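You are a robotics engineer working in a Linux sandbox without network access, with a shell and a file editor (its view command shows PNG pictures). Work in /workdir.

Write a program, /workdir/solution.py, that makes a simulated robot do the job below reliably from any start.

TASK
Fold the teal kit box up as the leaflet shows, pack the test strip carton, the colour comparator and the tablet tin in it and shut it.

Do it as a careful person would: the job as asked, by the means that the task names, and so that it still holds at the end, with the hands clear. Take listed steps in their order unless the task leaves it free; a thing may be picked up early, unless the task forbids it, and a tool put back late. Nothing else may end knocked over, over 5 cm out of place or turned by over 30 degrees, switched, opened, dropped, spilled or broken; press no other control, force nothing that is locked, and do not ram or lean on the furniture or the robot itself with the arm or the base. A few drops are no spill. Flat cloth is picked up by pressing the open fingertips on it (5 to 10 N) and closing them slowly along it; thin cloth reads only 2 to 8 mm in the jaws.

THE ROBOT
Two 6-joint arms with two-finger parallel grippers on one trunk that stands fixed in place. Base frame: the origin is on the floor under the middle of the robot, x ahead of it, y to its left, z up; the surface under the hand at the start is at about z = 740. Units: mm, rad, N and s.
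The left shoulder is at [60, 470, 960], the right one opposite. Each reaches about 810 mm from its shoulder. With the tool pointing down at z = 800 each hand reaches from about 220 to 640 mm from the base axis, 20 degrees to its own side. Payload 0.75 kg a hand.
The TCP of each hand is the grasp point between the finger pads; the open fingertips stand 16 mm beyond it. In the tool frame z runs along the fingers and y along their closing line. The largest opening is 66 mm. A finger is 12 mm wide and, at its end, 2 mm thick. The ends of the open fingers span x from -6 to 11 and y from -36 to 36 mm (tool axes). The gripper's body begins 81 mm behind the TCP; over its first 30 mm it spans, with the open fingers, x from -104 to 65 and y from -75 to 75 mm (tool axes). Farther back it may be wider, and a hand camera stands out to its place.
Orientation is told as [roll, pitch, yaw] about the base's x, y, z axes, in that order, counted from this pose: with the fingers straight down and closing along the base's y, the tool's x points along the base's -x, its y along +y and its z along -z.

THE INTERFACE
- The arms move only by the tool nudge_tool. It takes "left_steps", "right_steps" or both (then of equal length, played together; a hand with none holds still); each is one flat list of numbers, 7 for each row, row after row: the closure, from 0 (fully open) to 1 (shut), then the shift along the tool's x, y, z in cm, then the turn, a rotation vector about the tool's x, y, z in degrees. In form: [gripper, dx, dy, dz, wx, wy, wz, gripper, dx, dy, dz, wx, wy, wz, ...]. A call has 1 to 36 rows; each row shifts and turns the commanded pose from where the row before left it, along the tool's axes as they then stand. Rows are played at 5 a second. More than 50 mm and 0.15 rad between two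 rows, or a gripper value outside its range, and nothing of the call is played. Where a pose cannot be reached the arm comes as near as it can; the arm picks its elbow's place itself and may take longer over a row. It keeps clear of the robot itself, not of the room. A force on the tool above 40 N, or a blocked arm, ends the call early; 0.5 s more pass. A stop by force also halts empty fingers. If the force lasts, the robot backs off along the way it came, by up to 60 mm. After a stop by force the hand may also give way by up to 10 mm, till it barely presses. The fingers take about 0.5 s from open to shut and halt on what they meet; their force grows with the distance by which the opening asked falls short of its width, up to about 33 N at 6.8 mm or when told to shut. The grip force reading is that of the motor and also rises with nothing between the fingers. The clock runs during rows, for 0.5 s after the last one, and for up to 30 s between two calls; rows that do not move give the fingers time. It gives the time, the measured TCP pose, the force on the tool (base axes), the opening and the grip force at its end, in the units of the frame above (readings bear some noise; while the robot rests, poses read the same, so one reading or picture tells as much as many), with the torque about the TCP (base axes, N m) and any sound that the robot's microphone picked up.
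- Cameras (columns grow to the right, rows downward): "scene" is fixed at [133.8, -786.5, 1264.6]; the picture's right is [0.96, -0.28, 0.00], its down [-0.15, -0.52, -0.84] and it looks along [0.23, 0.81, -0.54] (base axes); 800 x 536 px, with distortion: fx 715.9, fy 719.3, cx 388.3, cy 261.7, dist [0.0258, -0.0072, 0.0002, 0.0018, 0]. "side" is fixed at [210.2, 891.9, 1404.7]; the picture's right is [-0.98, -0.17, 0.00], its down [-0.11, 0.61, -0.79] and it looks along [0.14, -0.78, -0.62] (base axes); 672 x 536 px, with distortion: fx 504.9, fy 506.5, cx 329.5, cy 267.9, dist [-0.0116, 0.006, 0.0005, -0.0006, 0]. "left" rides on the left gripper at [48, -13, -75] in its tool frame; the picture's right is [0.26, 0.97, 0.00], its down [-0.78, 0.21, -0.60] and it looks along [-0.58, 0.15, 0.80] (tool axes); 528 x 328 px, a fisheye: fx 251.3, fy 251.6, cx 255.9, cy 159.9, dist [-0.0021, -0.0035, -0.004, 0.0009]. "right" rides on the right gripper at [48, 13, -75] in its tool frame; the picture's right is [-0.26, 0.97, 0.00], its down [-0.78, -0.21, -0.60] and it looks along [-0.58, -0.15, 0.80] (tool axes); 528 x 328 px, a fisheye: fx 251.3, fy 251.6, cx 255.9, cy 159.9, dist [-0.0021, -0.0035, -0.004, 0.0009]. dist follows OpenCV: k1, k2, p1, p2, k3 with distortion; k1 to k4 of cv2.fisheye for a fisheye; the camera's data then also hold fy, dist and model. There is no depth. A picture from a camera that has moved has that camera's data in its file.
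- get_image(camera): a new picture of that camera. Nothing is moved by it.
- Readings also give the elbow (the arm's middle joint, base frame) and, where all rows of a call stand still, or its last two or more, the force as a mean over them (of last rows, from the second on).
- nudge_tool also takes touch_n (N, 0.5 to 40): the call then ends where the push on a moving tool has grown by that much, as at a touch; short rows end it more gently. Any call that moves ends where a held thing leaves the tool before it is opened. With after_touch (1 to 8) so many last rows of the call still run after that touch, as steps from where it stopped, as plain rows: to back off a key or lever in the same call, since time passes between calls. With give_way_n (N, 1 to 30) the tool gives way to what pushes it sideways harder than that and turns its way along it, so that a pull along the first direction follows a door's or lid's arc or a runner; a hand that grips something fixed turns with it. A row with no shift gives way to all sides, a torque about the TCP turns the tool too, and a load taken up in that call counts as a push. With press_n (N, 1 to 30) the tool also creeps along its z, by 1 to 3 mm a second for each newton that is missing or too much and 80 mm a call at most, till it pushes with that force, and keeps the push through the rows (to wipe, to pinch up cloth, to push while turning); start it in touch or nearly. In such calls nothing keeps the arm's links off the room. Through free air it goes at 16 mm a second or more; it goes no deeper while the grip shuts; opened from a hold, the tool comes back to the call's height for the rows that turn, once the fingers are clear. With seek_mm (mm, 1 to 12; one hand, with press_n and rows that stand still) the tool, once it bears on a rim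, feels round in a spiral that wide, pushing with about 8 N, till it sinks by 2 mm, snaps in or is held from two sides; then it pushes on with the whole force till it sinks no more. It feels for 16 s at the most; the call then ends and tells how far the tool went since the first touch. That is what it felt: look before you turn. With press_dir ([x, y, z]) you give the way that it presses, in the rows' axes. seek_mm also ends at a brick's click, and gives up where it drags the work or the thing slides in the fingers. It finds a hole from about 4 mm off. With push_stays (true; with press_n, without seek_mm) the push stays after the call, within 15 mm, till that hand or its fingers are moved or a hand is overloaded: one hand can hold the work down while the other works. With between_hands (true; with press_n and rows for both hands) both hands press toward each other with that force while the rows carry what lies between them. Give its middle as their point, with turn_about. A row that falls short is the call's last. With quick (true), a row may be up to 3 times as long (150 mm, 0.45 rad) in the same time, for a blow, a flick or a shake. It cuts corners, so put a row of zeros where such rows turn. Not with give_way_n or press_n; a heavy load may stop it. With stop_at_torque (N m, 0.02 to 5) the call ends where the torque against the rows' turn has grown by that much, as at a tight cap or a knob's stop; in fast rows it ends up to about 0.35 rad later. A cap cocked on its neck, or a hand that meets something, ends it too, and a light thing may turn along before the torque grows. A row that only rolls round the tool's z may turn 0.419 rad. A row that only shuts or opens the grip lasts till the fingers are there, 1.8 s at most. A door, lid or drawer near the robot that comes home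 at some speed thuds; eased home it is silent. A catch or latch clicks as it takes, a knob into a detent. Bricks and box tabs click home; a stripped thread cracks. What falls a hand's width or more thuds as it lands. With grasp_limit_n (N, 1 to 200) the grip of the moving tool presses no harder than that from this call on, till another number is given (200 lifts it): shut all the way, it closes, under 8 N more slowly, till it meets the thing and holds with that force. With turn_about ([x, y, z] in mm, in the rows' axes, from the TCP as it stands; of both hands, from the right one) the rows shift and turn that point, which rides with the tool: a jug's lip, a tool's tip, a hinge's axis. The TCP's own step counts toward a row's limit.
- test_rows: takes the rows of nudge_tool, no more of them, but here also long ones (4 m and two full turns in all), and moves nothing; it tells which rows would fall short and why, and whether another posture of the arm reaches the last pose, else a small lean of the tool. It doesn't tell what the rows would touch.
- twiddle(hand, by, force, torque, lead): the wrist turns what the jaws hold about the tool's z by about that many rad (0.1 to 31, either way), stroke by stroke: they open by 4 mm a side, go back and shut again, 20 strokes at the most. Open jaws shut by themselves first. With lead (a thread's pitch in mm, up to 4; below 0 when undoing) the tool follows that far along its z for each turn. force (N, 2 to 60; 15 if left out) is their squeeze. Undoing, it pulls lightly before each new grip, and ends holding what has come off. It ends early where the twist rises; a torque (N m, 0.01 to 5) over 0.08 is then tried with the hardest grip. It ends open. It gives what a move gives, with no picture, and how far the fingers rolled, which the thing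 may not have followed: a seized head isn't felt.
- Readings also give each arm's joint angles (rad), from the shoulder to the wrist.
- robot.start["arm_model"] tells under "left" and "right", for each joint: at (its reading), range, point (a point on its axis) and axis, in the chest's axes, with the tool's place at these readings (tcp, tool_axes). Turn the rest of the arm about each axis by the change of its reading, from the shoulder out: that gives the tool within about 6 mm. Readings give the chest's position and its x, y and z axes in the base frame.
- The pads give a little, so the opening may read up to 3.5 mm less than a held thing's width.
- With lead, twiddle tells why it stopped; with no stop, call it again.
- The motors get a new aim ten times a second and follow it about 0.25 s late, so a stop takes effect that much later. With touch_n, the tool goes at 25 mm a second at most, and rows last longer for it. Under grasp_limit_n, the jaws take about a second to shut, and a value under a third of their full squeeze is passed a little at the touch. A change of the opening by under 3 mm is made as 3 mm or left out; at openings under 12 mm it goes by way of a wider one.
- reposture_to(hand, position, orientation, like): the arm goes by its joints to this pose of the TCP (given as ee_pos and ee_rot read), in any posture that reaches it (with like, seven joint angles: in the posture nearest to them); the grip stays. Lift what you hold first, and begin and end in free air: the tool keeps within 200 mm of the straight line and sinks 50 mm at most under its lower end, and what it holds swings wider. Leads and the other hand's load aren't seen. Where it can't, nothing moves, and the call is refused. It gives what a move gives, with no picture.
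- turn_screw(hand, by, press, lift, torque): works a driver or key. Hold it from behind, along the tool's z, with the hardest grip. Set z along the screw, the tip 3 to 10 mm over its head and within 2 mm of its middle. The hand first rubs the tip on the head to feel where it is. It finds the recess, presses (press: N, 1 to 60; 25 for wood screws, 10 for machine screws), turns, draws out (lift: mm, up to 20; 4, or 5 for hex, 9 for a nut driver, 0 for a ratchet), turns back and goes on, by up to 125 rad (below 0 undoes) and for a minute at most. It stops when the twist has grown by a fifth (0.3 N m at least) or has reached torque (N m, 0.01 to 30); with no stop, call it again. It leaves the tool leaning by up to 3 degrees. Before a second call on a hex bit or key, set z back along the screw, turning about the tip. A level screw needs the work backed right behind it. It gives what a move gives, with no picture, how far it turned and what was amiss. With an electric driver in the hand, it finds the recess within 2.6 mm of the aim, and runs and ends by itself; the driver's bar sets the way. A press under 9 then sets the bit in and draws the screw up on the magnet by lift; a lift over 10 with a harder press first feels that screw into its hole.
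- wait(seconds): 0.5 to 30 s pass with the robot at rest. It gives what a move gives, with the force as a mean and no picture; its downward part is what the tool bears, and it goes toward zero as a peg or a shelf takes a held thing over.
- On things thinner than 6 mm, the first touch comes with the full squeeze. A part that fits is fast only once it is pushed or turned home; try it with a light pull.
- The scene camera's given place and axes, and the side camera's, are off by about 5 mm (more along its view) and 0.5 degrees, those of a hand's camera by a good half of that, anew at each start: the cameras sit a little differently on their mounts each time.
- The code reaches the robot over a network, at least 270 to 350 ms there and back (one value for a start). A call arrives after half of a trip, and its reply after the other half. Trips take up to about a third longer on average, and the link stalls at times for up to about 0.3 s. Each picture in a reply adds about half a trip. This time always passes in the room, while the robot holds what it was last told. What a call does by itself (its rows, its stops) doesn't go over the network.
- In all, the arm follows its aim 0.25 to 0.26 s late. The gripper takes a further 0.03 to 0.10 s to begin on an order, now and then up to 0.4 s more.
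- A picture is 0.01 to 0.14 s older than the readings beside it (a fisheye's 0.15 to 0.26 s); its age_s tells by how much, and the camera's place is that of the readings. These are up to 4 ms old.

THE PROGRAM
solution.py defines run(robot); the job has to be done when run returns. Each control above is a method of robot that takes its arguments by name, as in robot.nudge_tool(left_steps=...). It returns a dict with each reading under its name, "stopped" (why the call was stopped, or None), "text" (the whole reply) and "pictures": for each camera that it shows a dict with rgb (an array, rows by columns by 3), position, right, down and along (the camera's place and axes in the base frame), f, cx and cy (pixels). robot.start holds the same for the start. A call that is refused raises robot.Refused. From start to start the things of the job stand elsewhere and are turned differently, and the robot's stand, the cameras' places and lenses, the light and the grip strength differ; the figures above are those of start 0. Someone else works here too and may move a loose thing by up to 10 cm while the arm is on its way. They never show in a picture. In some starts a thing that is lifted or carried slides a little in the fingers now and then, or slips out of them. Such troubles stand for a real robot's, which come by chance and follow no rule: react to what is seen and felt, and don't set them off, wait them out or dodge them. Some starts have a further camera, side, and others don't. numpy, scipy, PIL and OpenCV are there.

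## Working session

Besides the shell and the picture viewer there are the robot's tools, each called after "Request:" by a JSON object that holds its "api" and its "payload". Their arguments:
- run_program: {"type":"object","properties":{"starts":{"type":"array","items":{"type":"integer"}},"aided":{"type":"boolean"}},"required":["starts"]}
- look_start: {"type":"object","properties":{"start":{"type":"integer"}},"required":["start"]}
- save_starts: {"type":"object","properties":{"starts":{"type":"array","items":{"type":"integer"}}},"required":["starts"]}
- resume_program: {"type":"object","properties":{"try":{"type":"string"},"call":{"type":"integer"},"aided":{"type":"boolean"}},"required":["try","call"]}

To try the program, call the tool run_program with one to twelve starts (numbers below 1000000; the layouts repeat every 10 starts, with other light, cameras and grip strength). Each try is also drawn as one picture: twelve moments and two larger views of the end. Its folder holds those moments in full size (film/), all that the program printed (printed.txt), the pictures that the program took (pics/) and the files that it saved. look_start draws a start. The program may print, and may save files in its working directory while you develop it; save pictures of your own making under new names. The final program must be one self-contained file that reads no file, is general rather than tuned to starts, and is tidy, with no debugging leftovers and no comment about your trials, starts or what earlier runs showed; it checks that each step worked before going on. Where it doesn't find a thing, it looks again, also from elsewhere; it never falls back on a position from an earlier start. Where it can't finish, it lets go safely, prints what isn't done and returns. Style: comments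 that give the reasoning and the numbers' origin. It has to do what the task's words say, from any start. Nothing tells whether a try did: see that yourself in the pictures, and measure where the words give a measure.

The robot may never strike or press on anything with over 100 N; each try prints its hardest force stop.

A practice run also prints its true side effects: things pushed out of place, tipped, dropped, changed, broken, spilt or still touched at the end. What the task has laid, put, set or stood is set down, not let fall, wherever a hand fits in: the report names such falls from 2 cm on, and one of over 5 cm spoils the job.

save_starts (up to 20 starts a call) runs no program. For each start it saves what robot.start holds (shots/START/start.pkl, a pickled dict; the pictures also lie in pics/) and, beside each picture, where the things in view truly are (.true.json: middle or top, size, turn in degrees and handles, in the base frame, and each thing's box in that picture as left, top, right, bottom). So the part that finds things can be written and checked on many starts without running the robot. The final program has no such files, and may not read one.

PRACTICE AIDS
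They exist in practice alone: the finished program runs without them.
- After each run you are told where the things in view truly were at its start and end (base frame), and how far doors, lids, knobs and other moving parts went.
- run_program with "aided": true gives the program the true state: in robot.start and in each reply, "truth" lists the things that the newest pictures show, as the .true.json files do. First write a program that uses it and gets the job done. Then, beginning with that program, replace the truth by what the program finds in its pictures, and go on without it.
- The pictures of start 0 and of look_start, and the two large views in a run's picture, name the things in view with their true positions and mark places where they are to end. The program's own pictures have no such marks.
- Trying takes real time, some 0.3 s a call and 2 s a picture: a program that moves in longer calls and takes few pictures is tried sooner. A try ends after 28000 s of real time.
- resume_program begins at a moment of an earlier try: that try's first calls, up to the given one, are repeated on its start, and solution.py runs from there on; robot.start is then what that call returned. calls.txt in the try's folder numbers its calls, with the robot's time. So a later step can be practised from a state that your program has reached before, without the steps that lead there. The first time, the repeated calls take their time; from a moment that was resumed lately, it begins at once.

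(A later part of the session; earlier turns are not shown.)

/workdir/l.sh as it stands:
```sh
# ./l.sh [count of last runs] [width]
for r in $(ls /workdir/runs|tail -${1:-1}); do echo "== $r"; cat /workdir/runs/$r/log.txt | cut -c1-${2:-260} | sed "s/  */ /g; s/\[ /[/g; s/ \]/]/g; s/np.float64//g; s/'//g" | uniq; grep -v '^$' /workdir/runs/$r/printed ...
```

```bash
cd /workdir; ./l.sh 1 170
```

```text
== 055_start18
269 survey 368,1,-6 err 0,-1,0 FW=3/0 WT=8/5 IW=-2/10
269 MARK t=763
270 reach_for:903 l p=0,14,79 e=0,4,-4 w=0 
272 reach_for:905 l p=1,12,16 e=1,2,-1 w=0 
274 hold_down:923 l p=2,7,5 e=2,-3,2 w=0 
275 reach_for:903 r p=0,-184,103 e=0,1,0 w=66 
276 reach_for:905 r p=3,-184,36 e=3,2,1 w=66 
277 feel_table:911 r p=-1,-186,24 e=-1,-1,2 w=64 
278 raise_strip:1081 r p=2,-181,29 e=2,-1,0 w=66 
279 raise_strip:1082 r p=0,-143,48 e=0,-4,-3 w=66 IW=19 WT=12 FW=7
280 raise_strip:1083 r p=-3,-151,40 e=-3,2,1 w=31 FW=10
281 pinch:1065 r p=-5,-158,30 e=-5,4,1 w=2 IW=22
282 raise_strip:1085 r p=-4,-112,80 e=-4,-4,-4 w=2 IW=5 WT=4 FW=67
284 raise_strip:1088 r p=-6,-172,113 e=-6,4,1 w=30 IW=10 FW=37
289 survey 368,-1,-6 err -1,0,1 FW=38/37 WT=1/5 IW=11/10
306 survey 370,-2,-6 err -1,-1,1 FW=16/17 WT=61/60 IW=12/12
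317 STOP stopped in row 31 (right hand): the held thing left the tool; the commanded pose is now the measured
335 NOTE heard click, click
343 survey 369,0,-6 err -1,-1,0 LS=89/89 RS=90/89 FW=86/90 WT=99/80 IW=89/99
354 survey 368,0,-6 err -1,-1,0 LS=89/89 RS=91/89 FW=87/90 WT=102/88 IW=86/91
372 survey 371,2,-6 err 0,0,0 BW=37/38 LID=2/-0
392 survey 374,3,-6 err -1,0,0 BW=41/39 LID=-6/-2 LW=85/86 FL=0/-9
413 survey 375,6,-6 err 0,1,0 BW=38/37 LID=-6/-2 RW=85/85 FL=0/-9
433 survey 376,7,-6 err -1,0,1 BW=31/34 LID=4/-0 FL=61/63
cpu 23 calls 433
```

```bash
cd /workdir && ls && wc -l src/* && cat build.sh && cat src/p7*.py
```

```text
build.sh
cal.py
cal2.py
design.py
dev
dry.py
ed.py
l.sh
log.txt
off.py
pics
runs
s.py
sh.py
shots
solution.py
src
start0
sv.py
t1.py
util.py
v
  293 src/p1_arms.py
  324 src/p2_sight.py
  175 src/p3_things.py
   94 src/p4_job.py
  397 src/p5_folds.py
  132 src/p6_items.py
  119 src/p7_main.py
 1534 total
cd /workdir; cat src/p*.py > dev/kit.py


# At this x, y and yaw both arms reach every fold, and their grippers clear the robot's stand.
WORK_POSE = (365, -2, -5)
# The angles that the creases spring back to, at 0.6 of those at which they were held.
PRISED, RAISED, CREASED, UNROLLED = (dict(zip(STRIP, angles))
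                                     for angles in ((1, 7, 8), (37, 10, 10), (22, 62, 10), (52, 50, 62)))
LOCKED = {'near side': 89, 'far side': 89, 'front wall': 90, 'wall top': 84, 'inner wall': 96}
LID_OPEN = {'back wall': 39, 'lid': 0}


class Job(Packer):
    """The steps in the leaflet's order, each made until the pictures show that it has worked."""

    def step(self, what, done, make, *outcomes, before=None, most=5):
        """Makes a step until it is done. After each try, the box is measured for the outcomes that it may have had."""
        self.tries = 0
        for tries in itertools.count():
            if done():
                return
            if tries == most:
                raise Unfinished(f'could not {what}')
            if before:
                before()
            self.tries = tries
            try:
                make()
                self.release()
            except Setback:
                self.let_go()
            self.survey(*outcomes)

    def let_go(self):
        """Opens each hand a little, draws it back along its fingers and lifts it."""
        self.holding, self.carrying = {}, None
        for hand in SIDE:
            loose = self.here(hand).but(width=min(OPEN, self.width(hand) + 20))
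            if loose.tip[2] < TABLE + 220:
                try:
                    self.move({hand: [loose] * 3 + [loose.but(back=70), loose.but(Z * 60, back=70)]}, 12, grasp_limit_n=200)
                except Setback:
                    pass

    def item_step(self, what, name, done, make):
        def look_and_make():
            if self.items.get(name) is None:
                self.search_items([name])
            if self.items[name] is not None and not done(name):
                make(name)

        self.step(f'{what} the {name}', lambda: self.items.get(name) is not None and done(name), look_and_make)

    def place_step(self, *pose, slack=1):
        """The second and later tries are allowed more slack, since the box need only be within reach."""
        make = self.shift_box if self.box.angles['front wall'] > 78 else self.slide_blank
        self.step('bring the box within reach', lambda: self.lies_at(*pose, slack + self.tries / 2), lambda: make(*pose))

    def box_step(self, what, done, make, *outcomes, pose=WORK_POSE, slack=2, most=5):
        self.step(what, done, make, *outcomes, before=lambda: self.place_step(*pose, slack=slack), most=most)

    def fold_step(self, name, least, make, outcome, **options):
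        self.box_step(f'fold the {name}', lambda: self.box.angles[name] > least - self.tries, lambda: make(name), outcome,
                      **options)

    def clear_table(self):
        self.search_items(SIZE)
        for name in SIZE:
            self.item_step('set aside', name, lambda name: not self.in_the_way(name), self.set_aside)

    def fold_sides(self):
        # The near side needs table under the finger, and room for the wrist before the robot's stand.
        # The far side needs the right arm well bent.
        farther, nearer = (max(412, (self.table_edge or 265) + 177), -2, -8), (340, -25, -8)
        for name, pose in (('near side', farther), ('far side', nearer)):
            self.fold_step(name, 11, self.prise_side, {name: 22}, pose=pose, slack=1)
            self.fold_step(name, 70, self.fold_side, {name: 80}, pose=pose)

    def fold_ears(self):
        for name in ('far front ear', 'near front ear', 'far back ear', 'near back ear'):
            self.fold_step(name, 75, self.fold_ear, {name: 90}, slack=1.5)

    def fold_front(self):
        def stands():       # let go, the front wall springs back to about 50 degrees unless its tabs are in their slots
            return self.box.angles['front wall'] > 78

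        self.box_step('lift the front wall', lambda: self.strip_end() > 10 - self.tries, self.prise_strip, PRISED, slack=1.5)
        self.box_step('raise the front wall', lambda: self.box.angles['front wall'] > 25, self.raise_strip, RAISED)
        self.box_step('crease the front wall', lambda: self.creased and self.bend() > 45, self.crease_strip, CREASED)
        self.box_step('lock the front wall', lambda: stands() and self.pressed and self.clicks >= 2,
                      lambda: self.press_tabs() if stands() else self.roll_strip(), LOCKED, UNROLLED, most=9)
        self.box = self.box.folded(LOCKED)

    def fold_wings(self):
        for name in ('near wing', 'far wing'):
            self.fold_step(name, 84, self.fold_wing, {'back wall': self.box.angles['back wall'], 'lid': self.box.angles['lid'], name: 88})

    def fold_lid(self):
        self.box_step('raise the back wall', lambda: self.box.angles['back wall'] > 30, self.raise_back_wall, LID_OPEN, slack=1)
        self.fold_wings()
        self.fold_step('flap', 50, self.fold_flap, LID_OPEN | {'flap': 65})

    def pack_items(self):
        for name in SLOTS:
            self.item_step('pack', name, self.is_packed, self.pack)

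    def shut(self):
        self.box_step('shut the lid', lambda: self.box.angles['back wall'] + self.box.angles['lid'] > 175, self.shut_lid,
                      {'back wall': 90, 'lid': 90, 'flap': 90}, {'back wall': 42, 'lid': 20, 'flap': 85}, slack=1)


def run(robot):
    job = Job(robot)
    try:
        for stage in (job.calibrate, job.clear_table, job.fold_sides, job.fold_ears, job.fold_front, job.fold_lid,
                      job.pack_items, job.shut):
            stage()
    except (Setback, Unfinished, robot.Refused) as trouble:
        job.let_go()
        print(f'Not done: {trouble}.')
```

```bash
cd /workdir && cat src/p1*.py
```

```text
"""Folds the teal kit box, packs the carton, the comparator and the tin, and shuts it.

The flat blank, whose outline is known, first serves as a chart on which the arms and the cameras
are calibrated. Every fold is then made by one hand while the other holds the box, and is checked
by fitting a hinged model of the box to new pictures. A step that has not worked is made again.

Lengths are in mm and forces in N. Joint angles and the box's yaw are in rad, all other angles in
degrees.
"""
import copy
import itertools
import re

import cv2
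import numpy as np
from scipy.spatial.transform import Rotation

TABLE = 740.
X, Y, Z = np.eye(3)
SIDE = {'left': 1, 'right': -1}


class Setback(Exception):
    """A step has gone wrong in a way that a fresh look and another try may mend."""


class Unfinished(Exception):
    """The job cannot be brought to its end."""


def sin(degrees):
    return np.sin(np.radians(degrees))


def cos(degrees):
    return np.cos(np.radians(degrees))


def unit(v):
    return np.asarray(v, float) / np.linalg.norm(v)


def turn(rotation_vector):
    return cv2.Rodrigues(np.asarray(rotation_vector, float))[0]


def turn_vector(matrix):
    return Rotation.from_matrix(matrix).as_rotvec()


def wrap(angle, period=2 * np.pi):
    return (angle + period / 2) % period - period / 2


def tool_axes(along, closing):
    """The tool's axes as columns, from the way the fingers point and, roughly, close."""
    z = unit(along)
    y = unit(closing - z * np.dot(closing, z))
    return np.stack([np.cross(y, z), y, z], 1)


# ---------------------------------------------------------------------------------- the arms

# The links as robot.start['arm_model'] gives them. The upper arm is cranked by 60 mm in 300.
UPPER_ARM, CRANK, FOREARM, HAND = np.hypot(60, 300), np.arctan2(60, 300), 300., 200.
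LOWEST = np.array([-3.054, -1.815, .035, -3.054, -1.833, -3.054])
HIGHEST = np.array([3.054, 1.222, 3.107, 3.054, 2.199, 3.054])
FINGERTIP, OPEN = 16., 66.
DOWN = tool_axes(-Z, Y)
# Each joint's stiffness (N m/rad), and how far friction leaves it behind its command (rad).
# Both follow from the gap between command and reading, with and without a load.
STIFFNESS = np.array([85., 260, 225, 36, 56, 20])
STICTION = np.array([3, 11, 10, 4, 3, 4]) * 1e-3


def shoulder(hand):
    return np.array([60., 470 * SIDE[hand], 960])


def forward(hand, q):
    """The TCP and the tool's axes at the joint angles q."""
    side = SIDE[hand]
    azimuth = turn(-side * q[0] * Z)
    forearm = azimuth @ turn((q[1] + q[2]) * Y)
    wrist = shoulder(hand) + azimuth @ turn((q[1] + CRANK) * Y) @ Z * UPPER_ARM + forearm @ Z * FOREARM
    axes = forearm @ turn(-side * q[3] * Z) @ turn(q[4] * Y) @ turn(-side * q[5] * Z)
    return wrist + axes[:, 2] * HAND, axes


def inverse(hand, tcp, axes):
    """The joint angles for a pose, with the elbow up and the wrist bent as it is at the start."""
    side = SIDE[hand]
    w = tcp - axes[:, 2] * HAND - shoulder(hand)
    azimuth, slope = np.arctan2(w[1], w[0]), np.arctan2(np.hypot(w[0], w[1]), w[2])
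    d = min(np.linalg.norm(w), UPPER_ARM + FOREARM - 1)
    upper = slope - np.arccos((UPPER_ARM ** 2 + d * d - FOREARM ** 2) / (2 * UPPER_ARM * d))
    fore = slope + np.arccos((FOREARM ** 2 + d * d - UPPER_ARM ** 2) / (2 * FOREARM * d))
    m = (turn(azimuth * Z) @ turn(fore * Y)).T @ axes
    return np.array([-side * azimuth, upper - CRANK, fore - upper + CRANK, -side * np.arctan2(m[1, 2], m[0, 2]),
                     np.arccos(np.clip(m[2, 2], -1, 1)), -side * np.arctan2(m[2, 1], -m[2, 0])])


def fingertips(hand, q):
    """The point midway between the fingertips, and the tool's axes."""
    tcp, axes = forward(hand, q)
    return tcp + axes[:, 2] * FINGERTIP, axes


def within_reach(hand, tip, axes):
    """The arm is straight at 606 mm from shoulder to wrist; near that it cannot follow a path."""
    return np.linalg.norm(tip - axes[:, 2] * (HAND + FINGERTIP) - shoulder(hand)) < 585


def upright(hand, tip, axes=DOWN):
    """The least lean of a downward tool, as a rotation, that brings a point within reach."""
    across = unit(np.cross(tip - shoulder(hand), Z))
    for degrees in range(60):
        lean = turn(across * np.radians(degrees))
        if within_reach(hand, tip, lean @ axes):
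            return lean
    raise Unfinished('a thing lies out of reach')


class Aim:
    """A pose and an opening for one hand, and the force that it is to exert there.

    The point is midway between the fingertips or, with finger = 1 or -1, the tip on that side of
    the tool's y. The hand goes there in a straight line, or joint by joint with swing.
    """

    def __init__(self, point, axes, width, force=0 * Z, finger=0, swing=False, step=None):
        self.tip = point - axes[:, 1] * finger * width / 2
        self.axes, self.width, self.force, self.swing, self.step = axes, width, force, swing, step

    def but(self, shift=0 * Z, back=0, **changes):
        """The same aim, shifted, drawn back along the fingers or otherwise changed."""
        other = copy.copy(self)
        other.tip = self.tip + shift - self.axes[:, 2] * back
        vars(other).update(changes)
        return other

    def flipped(self):
        """The same aim with the two fingers changing places."""
        return self.but(axes=self.axes * [-1, -1, 1])

    def joints(self, hand):
        return inverse(hand, self.tip - self.axes[:, 2] * FINGERTIP, self.axes)


class Arm:
    """Turns true joint angles and a wanted force into the command that a soft arm needs."""

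    def __init__(self, hand, reading):
        self.hand = hand
        self.offsets = np.zeros(6)      # true joint angles less read ones
        self.restart(reading)

    def read_pose(self, reading):
        axes = Rotation.from_euler('xyz', reading[self.hand + '_ee_rot']).as_matrix() @ DOWN
        return np.array(reading[self.hand + '_ee_pos'], float), axes

    def read_joints(self, reading):
        return inverse(self.hand, *self.read_pose(reading))

    def restart(self, reading):
        """At the start and after any stop, the robot counts rows from where the hand is."""
        self.commanded = self.read_pose(reading)
        self.q = self.read_joints(reading) + self.offsets
        self.heading, self.bias, self.force = np.zeros(6), np.zeros(6), np.zeros(3)
        self.width = self.ordered_width = reading[self.hand + '_grip_width']

    def command(self):
        """The read joint angles to ask for: ahead by the friction, and beyond by the load's give."""
        torque = np.zeros(6)
        if self.force.any():
            tip = fingertips(self.hand, self.q)[0]
            levers = [(fingertips(self.hand, self.q + 1e-3 * e)[0] - tip) for e in np.eye(6)]
            torque = np.array(levers) @ self.force
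        return self.q - self.offsets + STICTION * self.heading + torque / STIFFNESS + self.bias

    def reached(self, reading):
        return fingertips(self.hand, self.read_joints(reading) + self.offsets)[0]

    def trim(self, reading):
        """Takes what the arm falls short of its aim into a bias, so that the next move makes up for it.

        In free air that is 14 mm at the most.
        """
        self.miss = np.linalg.norm(self.reached(reading) - fingertips(self.hand, self.q)[0])
        if self.miss > 22:
            raise Setback(f'something is in the way of the {self.hand} hand')
        before = self.command()
        self.q = self.read_joints(reading) + self.offsets
        self.bias = self.bias + before - self.command()

    def rows_needed(self, aim, step):
        tip, axes = fingertips(self.hand, self.q)
        step = aim.step or step
        return max(np.linalg.norm(aim.tip - tip) / step,
                   np.linalg.norm(turn_vector(axes.T @ aim.axes)) / min(.12, step / 120),
                   np.linalg.norm(aim.force - self.force) / 3,
                   np.abs(aim.joints(self.hand) - self.q).max() / .07 if aim.swing else 0)

    def plan(self, aim, count):
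        """That many rows of nudge_tool, which lead to the aim."""
        q0, force0, width0 = self.q, self.force, self.width
        tip0, axes0 = fingertips(self.hand, q0)
        rows = []
        for u in np.arange(1, count + 1) / count:
            if aim.swing:
                q = q0 + u * (aim.joints(self.hand) - q0)
            else:
                axes = axes0 @ turn(u * turn_vector(axes0.T @ aim.axes))
                q = inverse(self.hand, tip0 + u * (aim.tip - tip0) - axes[:, 2] * FINGERTIP, axes)
            self.heading = np.clip(self.heading + (q - self.q) / .002, -1, 1)
            self.q = q
            self.force = force0 + u * (aim.force - force0)
            self.width = width0 + u * (aim.width - width0)
            # The gripper garbles changes of under 3 mm, so it gets none of under 4 on the way.
            if u == 1 or min(abs(self.width - self.ordered_width), abs(aim.width - self.width)) >= 4:
                self.ordered_width = self.width
            (tcp0, was), (tcp, now) = self.commanded, forward(self.hand, self.command())
            shift, twist = was.T @ (tcp - tcp0), turn_vector(was.T @ now)
            # What would pass a row's limits, 50 mm and 0.15 rad, is left to the next row.
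            share = 1 / max(1, np.linalg.norm(shift) / 49, np.linalg.norm(twist) / .147)
            self.commanded = tcp0 + was @ shift * share, was @ turn(twist * share)
            closure = np.clip(1 - self.ordered_width / OPEN, 0, 1)
            rows.append(np.r_[closure, shift * share / 10, np.degrees(twist * share)].tolist())
        return rows


class Rig:
    """The robot's two arms, moved together."""

    def __init__(self, robot):
        self.robot, self.reading = robot, robot.start
        self.arms = {hand: Arm(hand, robot.start) for hand in SIDE}
        self.holding = {}       # the aim of a hand that holds the box down
        self.carrying = None    # the hand that has an item in it
        self.clicks = 0

    def call(self, control, **arguments):
        reply = getattr(self.robot, control)(**arguments)
        if 'left_ee_pos' in reply:
            self.reading = reply
        self.clicks += str(reply.get('heard', '')).count('click')
        return reply

    def wait(self, seconds):
        self.call('wait', seconds=seconds)

    def width(self, hand):
        return self.reading[hand + '_grip_width']

    def here(self, hand):
        """The hand's present aim, without a force."""
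        arm = self.arms[hand]
        return Aim(*fingertips(hand, arm.q), arm.width)

    def trim(self, *hands):
        for hand in hands:
            self.arms[hand].trim(self.reading)

    def move(self, paths, step=30, trim=False, **options):
        """Leads each hand in paths through its aims, in step with the other, by step mm a row."""
        paths = {hand: path if isinstance(path, list) else [path] for hand, path in paths.items()}
        rows, legs = {hand: [] for hand in paths}, []
        for leg in range(max(map(len, paths.values()))):
            aims = {hand: path[min(leg, len(path) - 1)] for hand, path in paths.items()}
            count = int(np.ceil(max(1, *(self.arms[h].rows_needed(aim, step) for h, aim in aims.items())) - 1e-6))
            legs += [leg] * count
            for hand, aim in aims.items():
                rows[hand] += self.arms[hand].plan(aim, count)
        for first in range(0, len(legs), 36):
            steps = {hand + '_steps': sum(rows[hand][first:first + 36], []) for hand in paths}
            reply = self.call('nudge_tool', **steps, **options)
            stopped = reply['stopped']
            if not stopped and not any('out of reach' in key for key in reply):
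                continue
            for hand, arm in self.arms.items():
                if stopped or hand in paths:
                    arm.restart(reply)
            # Card that slides between the fingers counts as a held thing lost, and does no harm.
            row = re.search(r'row (\d+)', stopped or '')
            if not row or 'left the tool' not in stopped or self.carrying:
                raise Setback(stopped or 'a pose was out of reach')
            if self.holding and not self.holding.keys() & paths.keys():
                self.move(self.holding)
            leg = legs[min(first + int(row[1]), len(legs)) - 1]
            rest = {hand: path[min(leg, len(path) - 1):] for hand, path in paths.items()}
            return self.move(rest, step, trim, **options)
        if trim:
            self.trim(*(hand for hand in paths if hand not in self.holding))
```

```bash
cd /workdir && cat src/p2*.py
```

```text
# ------------------------------------------------------------------------------- the cameras

# What is calibrated: for each arm its six joint offsets and the shift and turn of its camera on
# the mount, then the shift and turn of the scene camera. The spreads are those that the robot's
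# description gives: hands off by 2 to 6 degrees, cameras by 5 mm and 0.5 degrees or half of that.
UNKNOWNS = {'left': np.arange(12), 'right': np.arange(12, 24), 'scene': np.arange(24, 30)}
SPREAD = np.array(([.015] * 3 + [.04] * 3 + [3] * 3 + [.005] * 3) * 2 + [6] * 3 + [.01] * 3)


def camera_pose(picture):
    axes = np.stack([picture['right'], picture['down'], picture['along']], 1)
    return np.array(picture['position'], float), Rotation.from_matrix(axes).as_matrix()


def camera_mount(arm, start):
    """A hand camera's place and axes in its tool's frame."""
    (tcp, tool), (eye, axes) = arm.read_pose(start), camera_pose(start['pictures'][arm.hand])
    return tool.T @ (eye - tcp), tool.T @ axes


class View:
    """One picture, and the place of its camera under a calibration."""

    def __init__(self, camera, picture, mounts, calibration):
        self.camera, self.picture = camera, picture
        self.mount = camera_pose(picture)
        if camera in SIDE:
            (eye, axes), self.mount = self.mount, mounts[camera]
            tool = axes @ self.mount[1].T
            self.q = inverse(camera, eye - tool @ self.mount[0], tool)
        self.place(calibration)
        self.rgb = cv2.GaussianBlur(picture['rgb'].astype(np.float32), (0, 0), .6)
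        self.grey = self.rgb.mean(2)
        self.teal = (self.rgb[..., 1] + self.rgb[..., 2]) / 2 - self.rgb[..., 0]
        # As a share of the brightness, teal is over 0.4 in light and shade, and the table near 0.
        self.tealness = self.teal / (self.grey + 15)
        # The robot is black. Its patches hide the scene; thin dark lines are cut edges of card.
        dark = ((self.rgb.max(2) < 80) & (self.tealness < .25)).astype(np.uint8)
        self.hidden = cv2.dilate(cv2.morphologyEx(dark, cv2.MORPH_OPEN, np.ones((6, 6))), np.ones((5, 5)))

    def place(self, calibration, wobble=np.zeros(6)):
        values = calibration[UNKNOWNS[self.camera]]
        eye, axes = self.mount[0] + values[-6:-3], turn(values[-3:]) @ self.mount[1]
        if self.camera in SIDE:
            tcp, tool = forward(self.camera, self.q + values[:6])
            eye, axes = tcp + tool @ eye, tool @ axes
        self.eye, self.axes = eye + wobble[:3], turn(wobble[3:]) @ axes

    def project(self, points):
        p, k = self.picture, self.picture['dist']
        x, y, z = np.moveaxis((points - self.eye) @ self.axes, -1, 0)
        if p['model'] == 'fisheye':
            r = np.hypot(x, y) + 1e-9
            angle = np.minimum(np.arctan2(r, z), 1.6)
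            gain = angle * np.polyval([k[3], k[2], k[1], k[0], 1], angle * angle) / r
            u, v = x * gain, y * gain
        else:
            a, b = x / np.maximum(z, 1), y / np.maximum(z, 1)
            r2 = np.minimum(a * a + b * b, 2)
            gain = np.polyval([k[4], k[1], k[0], 1], r2)
            u = a * gain + 2 * k[2] * a * b + k[3] * (r2 + 2 * a * a)
            v = b * gain + 2 * k[3] * a * b + k[2] * (r2 + 2 * b * b)
        return np.stack([p['f'] * u + p['cx'], p['fy'] * v + p['cy']], -1)

    def plan(self, image, xs, ys, z, outside=0):
        """An image of this view as seen from straight above, on the level z: rows along y, columns along x."""
        x, y = np.meshgrid(xs, ys)
        return sample(image, self.project(np.stack([x, y, np.full(x.shape, z)], -1)), outside)


def sample(image, pixels, outside=0):
    return cv2.remap(image, pixels.astype(np.float32), None, cv2.INTER_LINEAR, borderValue=(outside,) * 3)


def climb(score, start, steps, halvings):
    """The best point near start, found by trying steps along each axis and then halving them."""
    best, top = np.array(start, float), score(np.array(start, float))
    for level in range(halvings + 1):
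        for _ in range(12):
            before = top
            for change in np.r_[np.diag(steps), -np.diag(steps)] / 2 ** level:
                value = score(best + change)
                if value > top:
                    best, top = best + change, value
            if top == before:
                break
    return best, top


# ----------------------------------------------------------------------------------- the box

def mirrored(outline, sx=-1, sy=1):
    return [(sx * x, sy * y) for x, y in outline]


def symmetric(half):
    return half + mirrored(half)[::-1]


# The blank as measured in rectified pictures. The origin is the middle of the base; x runs across,
# away from the robot, and y toward the lid. The card is 3 mm thick and hinges about its middle.
HALF_CARD = 1.5
BASE_X, BASE_Y, WALL = 101.5, 81.5, 53.
EAR_Y, LID_Y, FLAP_Y, WING_X, INNER_END = 78.3, 134.5, 287.7, 96.7, -192.5
_SIDE = [(BASE_X, -EAR_Y), (BASE_X + WALL, -EAR_Y), (BASE_X + WALL, EAR_Y), (BASE_X, EAR_Y)]
_EAR = [(104, EAR_Y), (153, EAR_Y), (153, 120), (143, 137), (104, 137)]
_WING = [(WING_X, 139.5), (109, 146), (124.5, 160), (141.5, 190), (141.5, 266), (WING_X, 283.7)]
PANELS = {      # its parent, a point on its hinge, the axis about which it folds up, its outline
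    'base': (None, None, None, symmetric([(BASE_X, -BASE_Y), (BASE_X, BASE_Y)])),
    'near side': ('base', (-BASE_X, 0), Y, mirrored(_SIDE)),
    'far side': ('base', (BASE_X, 0), -Y, _SIDE),
    'near front ear': ('near side', (0, -EAR_Y), -X, mirrored(_EAR, -1, -1)),
    'far front ear': ('far side', (0, -EAR_Y), -X, mirrored(_EAR, 1, -1)),
    'near back ear': ('near side', (0, EAR_Y), X, mirrored(_EAR)),
    'far back ear': ('far side', (0, EAR_Y), X, _EAR),
    'front wall': ('base', (0, -BASE_Y), -X, symmetric([(BASE_X, -BASE_Y), (BASE_X, -134.5)])),
    'wall top': ('front wall', (0, -134.5), -X, symmetric([(98, -134.5), (98, -141.4)])),
    'inner wall': ('wall top', (0, -141.4), -X, symmetric([(98, -141.4), (96, INNER_END)])),
    'back wall': ('base', (0, BASE_Y), X, symmetric([(BASE_X, BASE_Y), (BASE_X, LID_Y)])),
    'lid': ('back wall', (0, LID_Y), X, symmetric([(WING_X, LID_Y), (WING_X, FLAP_Y)])),
    'near wing': ('lid', (-WING_X, 0), Y, mirrored(_WING)),
    'far wing': ('lid', (WING_X, 0), -Y, _WING),
    'flap': ('lid', (0, FLAP_Y), X, symmetric([(91.5, FLAP_Y), (80, 332.7)])),
}
INDEX = {name: i for i, name in enumerate(PANELS)}


def edge_tables():
    """Each panel's edges as half planes, and points every 5 mm along them.

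    A point's row holds its panel, whether the card is cut there, its place, and the directions
    along the edge and out of the panel.
    """
    planes, points = np.zeros((len(PANELS), 6, 3)), []
    for name, (_, _, _, outline) in PANELS.items():
        corners = np.c_[np.array(outline, float), np.zeros(len(outline))]
        hinges = [(np.r_[p[1], 0], p[2]) for other, p in PANELS.items() if p[0] and name in (other, p[0])]
        for k, (a, b) in enumerate(zip(corners, np.roll(corners, -1, 0))):
            along, length = unit(b - a), np.linalg.norm(b - a)
            out = np.cross(along, Z)
            out *= np.sign(out @ (a - corners.mean(0)))
            planes[INDEX[name], k] = out[0], out[1], out @ a
            cut = all(np.abs(np.cross([a - p, b - p], axis)).max() > .1 for p, axis in hinges)
            for u in np.linspace(3, length - 3, int(length / 5)):
                p = a + along * u
                on_tab = p[1] < INNER_END + 1 and 35 < abs(p[0]) < 75
                if not on_tab:
                    points.append(np.r_[INDEX[name], cut, p, along, out])
    return planes, np.array(points)


HALF_PLANES, EDGE_POINTS = edge_tables()


class Box:
    """The box's pose on the table (x, y, yaw) and the angle of each fold."""

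    def __init__(self, pose, angles=()):
        self.pose = np.array(pose, float)
        self.angles = dict.fromkeys(list(PANELS)[1:], 0.) | dict(angles)
        self.origin, self.axes = np.r_[self.pose[:2], TABLE], turn(self.pose[2] * Z)
        turns, shifts = [self.axes], [self.origin + HALF_CARD * Z]
        for name, angle in self.angles.items():
            parent, point, axis, _ = PANELS[name]
            fold, point = turn(axis * np.radians(angle)), np.r_[point, 0]
            turns.append(turns[INDEX[parent]] @ fold)
            shifts.append(shifts[INDEX[parent]] + turns[INDEX[parent]] @ (point - fold @ point))
        self.turns, self.shifts = np.array(turns), np.array(shifts)

    def folded(self, angles):
        return Box(self.pose, self.angles | angles)

    def at(self, x, y, z):
        """A point in the box's frame, with z counted from the table."""
        return self.origin + self.axes @ [x, y, z]

    def tool(self, along, closing):
        return self.axes @ tool_axes(along, closing)

    def on(self, panel, x, y, z=0):
        """Where a point of the flat blank has got to with its panel; z is -1.5 on the outer face."""
        return self.shifts[INDEX[panel]] + self.turns[INDEX[panel]] @ [x, y, z]

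    def place(self, panels, points):
        return np.einsum('nij,nj->ni', self.turns[panels], points) + self.shifts[panels]

    def first_hit(self, eye, points, skip):
        """Where each ray from the eye first meets a panel other than skip, as a share of the way to its point."""
        start = np.einsum('pji,pj->pi', self.turns, eye - self.shifts)[:, None]
        way = (points - eye) @ self.turns
        share = (np.sign(start[..., 2]) * HALF_CARD - start[..., 2]) / (way[..., 2] + 1e-9)
        hit = start[..., :2] + share[..., None] * way[..., :2]
        inside = (hit @ HALF_PLANES[..., :2].transpose(0, 2, 1) <= HALF_PLANES[:, None, :, 2]).all(2)
        return np.where(inside & (share > 0) & (np.arange(len(PANELS))[:, None] != skip), share, np.inf).min(0)


def cover(view, box):
    """How well the box's shadow in the picture covers teal and spares the rest; a wide but coarse measure."""
    if not hasattr(view, 'votes'):
        view.votes = (np.where(view.tealness > .3, 1, -1) * (view.hidden == 0))[::3, ::3]
    shadow = np.zeros(view.votes.shape, np.uint8)
    rows = EDGE_POINTS[::2]
    panels = rows[:, 0].astype(int)
    pixels = np.clip(view.project(box.place(panels, rows[:, 2:5])) / 3, -2000, 2000)
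    for i in range(len(PANELS)):
        cv2.fillPoly(shadow, [(pixels[panels == i] * 8).astype(np.int32)], 1, shift=3)
    return view.votes[shadow > 0].sum()


def expected_edges(view, box, only=None):
    """The edge points at which this view should show a teal face ending.

    It ends against the table, or against the brown cut edge where that faces the camera. Gives
    the points' panels and places on them, their pixels, and the way out of the face there.
    """
    rows = EDGE_POINTS if only is None else EDGE_POINTS[np.isin(EDGE_POINTS[:, 0], only)]
    panels, cut, flat = rows[:, 0].astype(int), rows[:, 1] > 0, rows[:, 2:5].copy()
    flat[:, 2] = HALF_CARD * np.sign(np.einsum('pj,pj->p', view.eye - box.shifts, box.turns[:, :, 2]))[panels]
    points = box.place(panels, flat)
    along, out = (box.place(panels, flat + rows[:, k:k + 3]) - points for k in (5, 8))
    distance = np.linalg.norm(points - view.eye, axis=1)[:, None]
    ray, pixel_mm = (points - view.eye) / distance, distance / view.picture['f']
    across = np.cross(along, ray)
    size = np.linalg.norm(across, axis=1)
    across /= size[:, None] + 1e-9
    facing = np.sum(across * out, 1)
    across *= np.sign(facing)[:, None] * pixel_mm
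    cut_shows = cut & (-np.sum(ray * out, 1) * 2 * HALF_CARD > .9 * pixel_mm[:, 0] * size)
    pixels = view.project(points)
    keep = (size > .2) & ((np.abs(facing) > .12) | cut_shows)
    keep &= ((pixels > 3) & (pixels < np.array(view.grey.shape[::-1]) - 4)).all(1)
    keep[keep] = view.hidden[tuple(pixels[keep, ::-1].round().astype(int).T)] == 0
    keep[keep] = box.first_hit(view.eye, points[keep], panels[keep]) > .99
    behind = [box.first_hit(view.eye, (points + k * across)[keep], panels[keep]) for k in (1.5, 4)]
    keep[keep] = (np.minimum(*behind) == np.inf) | (cut_shows[keep] & (np.minimum(*behind) > 1.01))
    tangent = view.project(points + along) - pixels
    normal = tangent[:, ::-1] * [1, -1] / (np.linalg.norm(tangent, axis=1)[:, None] + 1e-9)
    normal *= np.sign(np.sum(normal * (view.project(points + across) - pixels), 1))[:, None]
    return panels[keep], flat[keep], pixels[keep], normal[keep]


def find_edges(view, pixels, normals, reach):
    """How many pixels along each normal, within reach, a teal face ends; nan where none does."""
    if not len(pixels):
        return np.zeros(0)
    line = np.arange(-reach - 4, reach + 4.1, .5)
    grid = pixels[:, None] + normals[:, None] * line[:, None]
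    teal, tealness, hidden = sample(view.teal, grid), sample(view.tealness, grid), sample(view.hidden, grid, 1)

    def at(values, offset):
        first = 8 + int(2 * offset)
        return values[:, first:first + len(line) - 16]

    fall = at(teal, -1) - at(teal, 1)
    beyond = np.min([at(tealness, k) for k in (1, 2, 3)], 0)
    strength = fall / (np.maximum(at(teal, -3), 0) + 10)
    good = (at(tealness, -3) > .3) & (beyond < .6 * at(tealness, -3)) & (strength > .2)
    good &= (at(hidden, -4) + at(hidden, 0) + at(hidden, 4)) == 0
    good[:, 1:-1] &= (fall[:, 1:-1] >= fall[:, :-2]) & (fall[:, 1:-1] > fall[:, 2:])
    good[:, [0, -1]] = False
    offsets, n = line[8:-8], np.arange(len(pixels))
    best = np.argmax(good * np.minimum(strength, .6) * np.exp(-(offsets / reach) ** 2), 1).clip(1, len(offsets) - 2)
    before, peak, after = (fall[n, best + k] for k in (-1, 0, 1))
    between = .25 * (before - after) / np.minimum(before - 2 * peak + after, -1e-6)
    return np.where(good[n, best], offsets[best] + between, np.nan)


def evidence(views, box, reach, only=None):
    """How many of the expected edge points are found, counting the near ones most, and how many are expected."""
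    found = expected = 0
    for view in views:
        _, _, pixels, normals = expected_edges(view, box, only)
        found += np.nansum(np.exp(-(find_edges(view, pixels, normals, reach) / reach) ** 2))
        expected += len(pixels)
    return found, expected


def fit_box(views, box, calibration, folds=(), learn=False, reaches=(10, 7, 4, 3, 3)):
    """Fits the pose, the named folds and, with learn, the calibration to the edges in the views.

    Each camera may also wobble by 0.7 mm and 0.1 degrees, for what the arm's model leaves out.
    All unknowns are counted in units of their spread, so that what no view shows stays as it was.
    """
    first_wobble = 33 + len(folds)
    spread = np.r_[SPREAD, 30, 30, .15, [15] * len(folds), ([.7] * 3 + [.0017] * 3) * len(views)]
    start = np.r_[calibration, box.pose, [box.angles[name] for name in folds], np.zeros(6 * len(views))]
    prior = np.r_[np.zeros(30), start[30:]] if learn else start

    def box_of(values):
        return Box(values[30:33], box.angles | dict(zip(folds, values[33:first_wobble])))

    values, nudge = start, 1e-3
    for reach in reaches:
        now = box_of(values)
        varied = {k: box_of(values + nudge * spread * (np.arange(len(spread)) == k)) for k in range(30, first_wobble)}
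        slopes, misses = [], []
        for i, view in enumerate(views):
            wobble = np.arange(6) + first_wobble + 6 * i
            view.place(values, values[wobble])
            panels, flat, pixels, normals = expected_edges(view, now)
            offsets = find_edges(view, pixels, normals, reach)
            panels, flat, pixels, normals, offsets = (a[~np.isnan(offsets)] for a in (panels, flat, pixels, normals, offsets))
            slope = np.zeros((len(pixels), len(spread)))
            for k in [*varied, *wobble, *(UNKNOWNS[view.camera] if learn else ())]:
                other = values + nudge * spread * (np.arange(len(spread)) == k)
                view.place(other, other[wobble])
                shift = view.project(varied.get(k, now).place(panels, flat)) - pixels
                slope[:, k] = np.sum(shift * normals, 1) / nudge
            slopes.append(slope)
            misses.append(offsets)
        slope, miss, step = np.concatenate(slopes), np.concatenate(misses), np.zeros(len(spread))
        for tolerance in np.maximum(.7, reach * np.array([1, .5, .3, .2, .2])):
            # Neighbouring points share their errors, so each counts as if it were 2 pixels uncertain.
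            weight = 1 / (1 + ((slope @ step - miss) / tolerance) ** 2) / 2 ** 2
            information = slope.T @ (slope * weight[:, None]) + np.eye(len(spread))
            step = np.linalg.solve(information, slope.T @ (weight * miss) - (values - prior) / spread)
        values = values + step * spread
    for i, view in enumerate(views):
        view.place(values, values[first_wobble + 6 * i:][:6])
    box = box_of(values)
    box.doubt = dict(zip(folds, (np.sqrt(np.diag(np.linalg.inv(information))) * spread)[33:]))
    return box, values[:30]
```

```bash
cd /workdir && cat src/p3*.py src/p4*.py
```

```text
def agreement(views, box):
    """The share of the expected edge points that are found within 3 pixels."""
    found, expected = evidence(views, box, 3)
    return found / max(expected, 30)


def merit(views, box, reach, only=None):
    """Edges found speak for a box, and edges missed against it; so does teal that it covers or leaves bare."""
    found, expected = evidence(views, box, reach, only)
    return found - .3 * expected + .1 * sum(cover(view, box) for view in views)


def scan_fold(views, box, name):
    """The box with the angle of one fold that fits best, out of its whole range."""
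    family = [name]
    for other, panel in PANELS.items():
        family += [other] * (panel[0] in family)
    _, point, axis, _ = PANELS[name]
    lever = max(np.linalg.norm(np.cross(np.r_[np.subtract(corner, point), 0], axis))
                for other in family for corner in PANELS[other][3])

    def score(angle):       # a fold that no picture shows stays as it was
        return (merit(views, box.folded({name: angle}), 6, [INDEX[other] for other in family])
                - .05 * abs(angle - box.angles[name]))

    most = 92 if PANELS[name][0] == 'base' else 112     # the walls stop each other
    # A step moves the outermost edge by 7 mm, about as far as the search for an edge goes.
    return box.folded({name: max([box.angles[name], *np.arange(0, most, np.degrees(7 / lever))], key=score)})


def search_box(views, box, folds=(), steps=(24, 24, .12)):
    """The pose and the angles of the named folds, near those of the box, at which it covers the teal best."""
    def varied(values):
        return Box(values[:3], box.angles | dict(zip(folds, values[3:])))

    start = np.r_[box.pose, [box.angles[name] for name in folds]]
    return varied(climb(lambda values: sum(cover(view, varied(values)) for view in views) - np.abs(values - start)[3:].sum(),
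                        start, np.r_[steps, [16] * len(folds)], 3)[0])


def find_box(views, angles=()):
    """The box with these folds, from anywhere in front of the robot and at any yaw."""
    def covers(box):
        return sum(cover(view, box) for view in views)

    xs, ys = np.arange(180., 620, 5), np.arange(-400., 500, 5)
    rows, columns = np.nonzero(sum(view.plan(view.tealness, xs, ys, TABLE) > .3 for view in views))
    if len(rows) < 500:
        return None
    middle = np.array([xs[columns].mean(), ys[rows].mean(), 0])
    # The middle of all the card lies up to 60 mm from that of the base, toward the lid.
    boxes = [Box([*(middle - turn(yaw * Z) @ Y * 55)[:2], yaw], angles) for yaw in np.arange(-np.pi, np.pi, np.pi / 12)]
    return max((search_box(views, box) for box in sorted(boxes, key=covers)[-4:]), key=covers)


def measure_box(views, guesses, folds, calibration):
    """The box that fits the views best, fitted from each guess. The folds are free, the other angles are the guess's."""
    def fitted(box):
        box = fit_box(views, box, calibration)[0]
        for name in folds:
            box = scan_fold(views, box, name)
        box = fit_box(views, box, calibration, folds)[0]
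        return merit(views, box, 3), agreement(views, box), box

    fits = [fitted(guesses[0]), *(fitted(search_box(views, guess, folds)) for guess in guesses)]
    if max(fit[1] for fit in fits) < .6:
        fits += [fitted(search_box(views, box, folds)) for box in (find_box(views, guess.angles) for guess in guesses) if box]
    _, share, box = max(fits, key=lambda fit: fit[0])
    return box if share > .5 else None


def find_table_edge(views):
    """The x of the table's front edge, which runs along y and is brighter than the floor behind it."""
    xs, ys, steps = np.arange(160., 310, 2), np.arange(-350., 400, 5), []
    for view in views:
        grey = view.plan(np.where(view.tealness > .15, np.nan, view.grey), xs, ys, TABLE, np.nan)
        grey[grey < 60] = np.nan
        steps.append(np.log(grey[:, 4:] / grey[:, :-4]))
    steps = np.concatenate(steps)
    profile = [np.median(column[~np.isnan(column)]) if (~np.isnan(column)).sum() > 20 else 0 for column in steps.T]
    return xs[2 + np.argmax(profile)] if max(profile) > .05 else None


# --------------------------------------------------------------------------------- the items

CARTON, TIN, COMPARATOR = 'test strip carton', 'tablet tin', 'colour comparator'
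SIZE = {CARTON: (85, 42, 20), TIN: (51, 51, 20), COMPARATOR: (90, 36, 22)}
# The comparator's seven patches, from red to violet, lie 11.8 mm apart along the middle of its top.
PATCHES = np.array([[225, 35, 35], [235, 140, 35], [235, 220, 40], [100, 190, 55], [45, 150, 125],
                    [45, 85, 185], [110, 55, 170]])
PATCH_POINTS = np.array([[[11.8 * k + x, y - 1, 22] for x in (-4.5, 0, 4.5) for y in (-4.5, 0, 4.5)] for k in range(-3, 4)])


def chroma(rgb):
    grey = rgb.mean(-1, keepdims=True)
    return (rgb - grey) / (grey + 20)


def orange(view):
    """Where the picture is orange, and where a lamp's glare may have burnt the orange out."""
    if not hasattr(view, 'orange'):
        red, green, blue = view.rgb.transpose(2, 0, 1)
        mask = (red - blue > .4 * red + 10) & (green > .25 * red) & ((green < .8 * red) | (red > 245))
        mask = cv2.morphologyEx(mask.astype(np.float32), cv2.MORPH_CLOSE, np.ones((5, 5)))      # closes over the print
        view.orange = mask, ((red > 245) & (mask == 0)).astype(np.float32)
    return view.orange


def likeness(name, view, pose, floor):
    """How well the item at this pose (x, y, yaw), standing on the level floor, fits the picture; 1 at best."""
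    def pixels(points):
        return view.project(points @ turn(pose[2] * Z).T + [pose[0], pose[1], floor])

    if name == CARTON:      # the overlap of its outline with the orange near it
        corners = np.array(list(itertools.product((-.5, .5), (-.5, .5), (0, 1)))) * SIZE[name]
        sums = []
        for scale in (1, 1.4):
            mask = np.zeros(view.grey.shape, np.uint8)
            hull = cv2.convexHull((pixels(corners * [scale, scale, 1]).clip(-999, 1999) * 8).astype(np.int32))
            cv2.fillConvexPoly(mask, hull, 1, shift=3)
            sums.append([cv2.mean(part, mask)[0] * cv2.countNonZero(mask) for part in orange(view)] + [cv2.contourArea(hull) / 64])
        (inside, glare, area), (around, _, _) = sums
        return (inside + min(.5 * glare, 3 * inside)) / (area + around - inside + 1)
    if name == COMPARATOR:  # the colours of its patches
        seen, wanted = chroma(sample(view.rgb, pixels(PATCH_POINTS))), chroma(PATCHES)[:, None]
        size = np.maximum(np.linalg.norm(seen, axis=2), .7 * np.linalg.norm(wanted, axis=2))
        return np.mean(np.sum(seen * wanted, 2) / size / np.linalg.norm(wanted, axis=2))
    # The tin's top is colourless, bears print, and is brighter all round than its shadow or its side.
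    around = np.arange(0, 360, 12)
    rings = pixels(np.array([np.c_[r * cos(around), r * sin(around), np.full(30, 20)] for r in (5, 11, 22, 28.5)]))
    grey = sample(view.grey, rings)
    contrast = np.tanh((grey[2] - grey[3]) / (grey[2] + 1) / .15) * (sample(view.hidden, rings[3:], 1)[0] == 0)
    printed = grey[:2].min() < .95 * np.percentile(grey[2], 75)
    white = np.abs(chroma(sample(view.rgb, rings[:2]))).mean() < .12
    return (contrast.mean() - contrast.std() / 2) * (1 if printed and white else .3)


def likely_places(name, view, region, floor):
    """The few places within the region (x from, x to, y from, y to) where the item may be."""
    xs, ys = np.arange(*region[:2], 2.), np.arange(*region[2:], 2.)
    top = floor + SIZE[name][2]
    if name == CARTON:
        hints = cv2.GaussianBlur(view.plan(orange(view)[0], xs, ys, top - 10), (0, 0), 8)
    elif name == COMPARATOR:    # its middle patch is the only leaf green thing
        red, green, blue = view.plan(view.rgb, xs, ys, top).transpose(2, 0, 1)
        hints = cv2.GaussianBlur(np.maximum(green - np.maximum(red, blue), 0) * (red > .8 * blue), (0, 0), 2)
    else:
        grey = view.plan(view.grey, xs, ys, top)
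        radius = 2 * np.hypot(*np.mgrid[-16:17, -16:17])
        rim, outside = (np.abs(radius - 21) < 3).astype(np.float32), (np.abs(radius - 29) < 3).astype(np.float32)
        hints = cv2.filter2D(grey, -1, rim / rim.sum() - outside / outside.sum())
        hints *= cv2.erode((grey > 60).astype(np.uint8), (radius < 24).astype(np.uint8))
    rows, columns = np.nonzero((hints == cv2.dilate(hints, np.ones((15, 15)))) & (hints > .01))
    return [(xs[columns[k]], ys[rows[k]]) for k in np.argsort(-hints[rows, columns])[:8 if name == TIN else 3]]


def find_item(name, views, region, floor=TABLE):
    """The item's pose (x, y, yaw), or None. It has to fit more than one picture, or one very well."""
    def fit(views, pose):
        return sum(max(0, likeness(name, view, pose, floor) - .2) for view in views)

    yaws, steps = ([0], (4, 4, 0)) if name == TIN else (np.arange(-np.pi, np.pi, np.pi / 12), (4, 4, .1))
    best, top = None, .6
    for view in views:
        for place in likely_places(name, view, region, floor):
            start = max(([*place, yaw] for yaw in yaws), key=lambda pose: fit([view], pose))
            pose, value = climb(lambda pose: fit([view], pose), start, steps, 1)
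            if value > .2:
                showing = [other for other in views if likeness(name, other, pose, floor) > .1]
                pose, value = climb(lambda pose: fit(showing, pose), pose, steps, 3)
                if value > top:
                    best, top = pose, value
    return best


# ----------------------------------------------------------------------------------- the job

# Poses of the left hand from which the blank shows the arm's offsets best; the right hand's are
# their mirror images. Each is x, y, height, lean forward, lean to the side, and yaw. They were
# chosen for the least expected error of the fingertips in the poses that the folds need.
CHART_POSES = [(340, 150, 90, -40, 10, -45), (420, 205, 120, 0, 25, -135), (260, 175, 160, 45, -5, -45),
               (450, 230, 100, -20, -55, -75), (410, 340, 160, -30, -55, 30), (360, 200, 210, 35, -50, 165)]


class Lookout(Rig):
    """Knows where things are."""

    def __init__(self, robot):
        super().__init__(robot)
        self.mounts = {hand: camera_mount(arm, robot.start) for hand, arm in self.arms.items()}
        self.calibration = np.zeros(30)
        self.box = self.table_edge = None
        self.items = {}

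    def view(self, camera):
        return View(camera, self.call('get_image', camera=camera)['pictures'][camera], self.mounts, self.calibration)

    def look_from(self, aims):
        """The last aim is held for two more rows, because a hand's picture is up to 0.26 s old."""
        self.move({hand: [aim.but(swing=True), aim, aim] for hand, aim in aims.items()})
        return [self.view(hand) for hand in aims]

    def perch(self, hand, x, y):
        """High over the table, fingers shut, the camera looking down and in toward the middle."""
        return Aim(np.array([x, y, TABLE + 230]), tool_axes(-Z, X * SIDE[hand]), 0)

    def overview(self):
        """Pictures from over both ends of the box and of the scene. A raised lid is also viewed from farther out."""
        x, y = np.clip(self.box.pose[:2], (330, -120), (420, 120)) if self.box else (380, 0)
        views = []
        for distance in (260, 150) if self.box and self.box.angles['back wall'] > 20 else (150,):
            views += self.look_from({hand: self.perch(hand, x, y + distance * side) for hand, side in SIDE.items()})
        return views + [self.view('scene')]

    def calibrate(self):
        """Finds the blank, the errors of arms and cameras, the table's edge and the items."""
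        for _ in range(3):
            self.box, self.calibration = None, np.zeros(30)
            views = self.overview()
            self.box = find_box(views)
            if self.box is None:
                continue
            self.box = search_box(views[-1:], self.box, steps=(8, 8, .03))
            for view in views[:2]:
                self.align_wrist(view)
            self.learn(views, (20, 14, 10, 7, 4))
            for x, y, height, ahead, aside, yaw in CHART_POSES:
                views += self.look_from({
                    hand: Aim(np.array([x, side * y, TABLE + height]),
                              turn(np.radians([side * aside, -ahead, 0])) @ turn(Z * np.radians(side * yaw)) @ DOWN, 0)
                    for hand, side in SIDE.items()})
                self.learn(views, (20, 12, 7, 4))
            views += self.overview()
            self.learn(views, (7, 4, 3))
            # If the blank was moved meanwhile, no one pose of it fits all the pictures.
            if min(agreement([view], self.box) for view in views) > .45:
                self.table_edge = find_table_edge([view for view in views if view.camera in SIDE])
                return views
        raise Unfinished('the flat blank was not found')

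    def align_wrist(self, view):
        """A first guess at a wrist's offsets, which turn the picture by more than the search for edges spans."""
        joints = UNKNOWNS[view.camera][3:6]

        def score(offsets):
            self.calibration[joints] = offsets
            view.place(self.calibration)
            return cover(view, self.box)

        score(climb(score, np.zeros(3), (.03, .03, .03), 2)[0])

    def learn(self, views, reaches):
        self.box, self.calibration = fit_box(views, self.box, self.calibration, learn=True, reaches=reaches)
        for hand, arm in self.arms.items():
            offsets = self.calibration[UNKNOWNS[hand][:6]]
            arm.q, arm.offsets = arm.q + offsets - arm.offsets, offsets

    def survey(self, *outcomes):
        """Measures the box's pose and some of its folds. Each outcome names angles that these may now have."""
        guesses = [*(self.box.folded(outcome) for outcome in outcomes), self.box]
        folds = [name for name in PANELS if any(name in outcome for outcome in outcomes)]
        for _ in range(3):
            box = measure_box(self.overview(), guesses, folds, self.calibration)
            if box:
                self.box = box
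                return
        raise Unfinished('the box was lost from sight')
```

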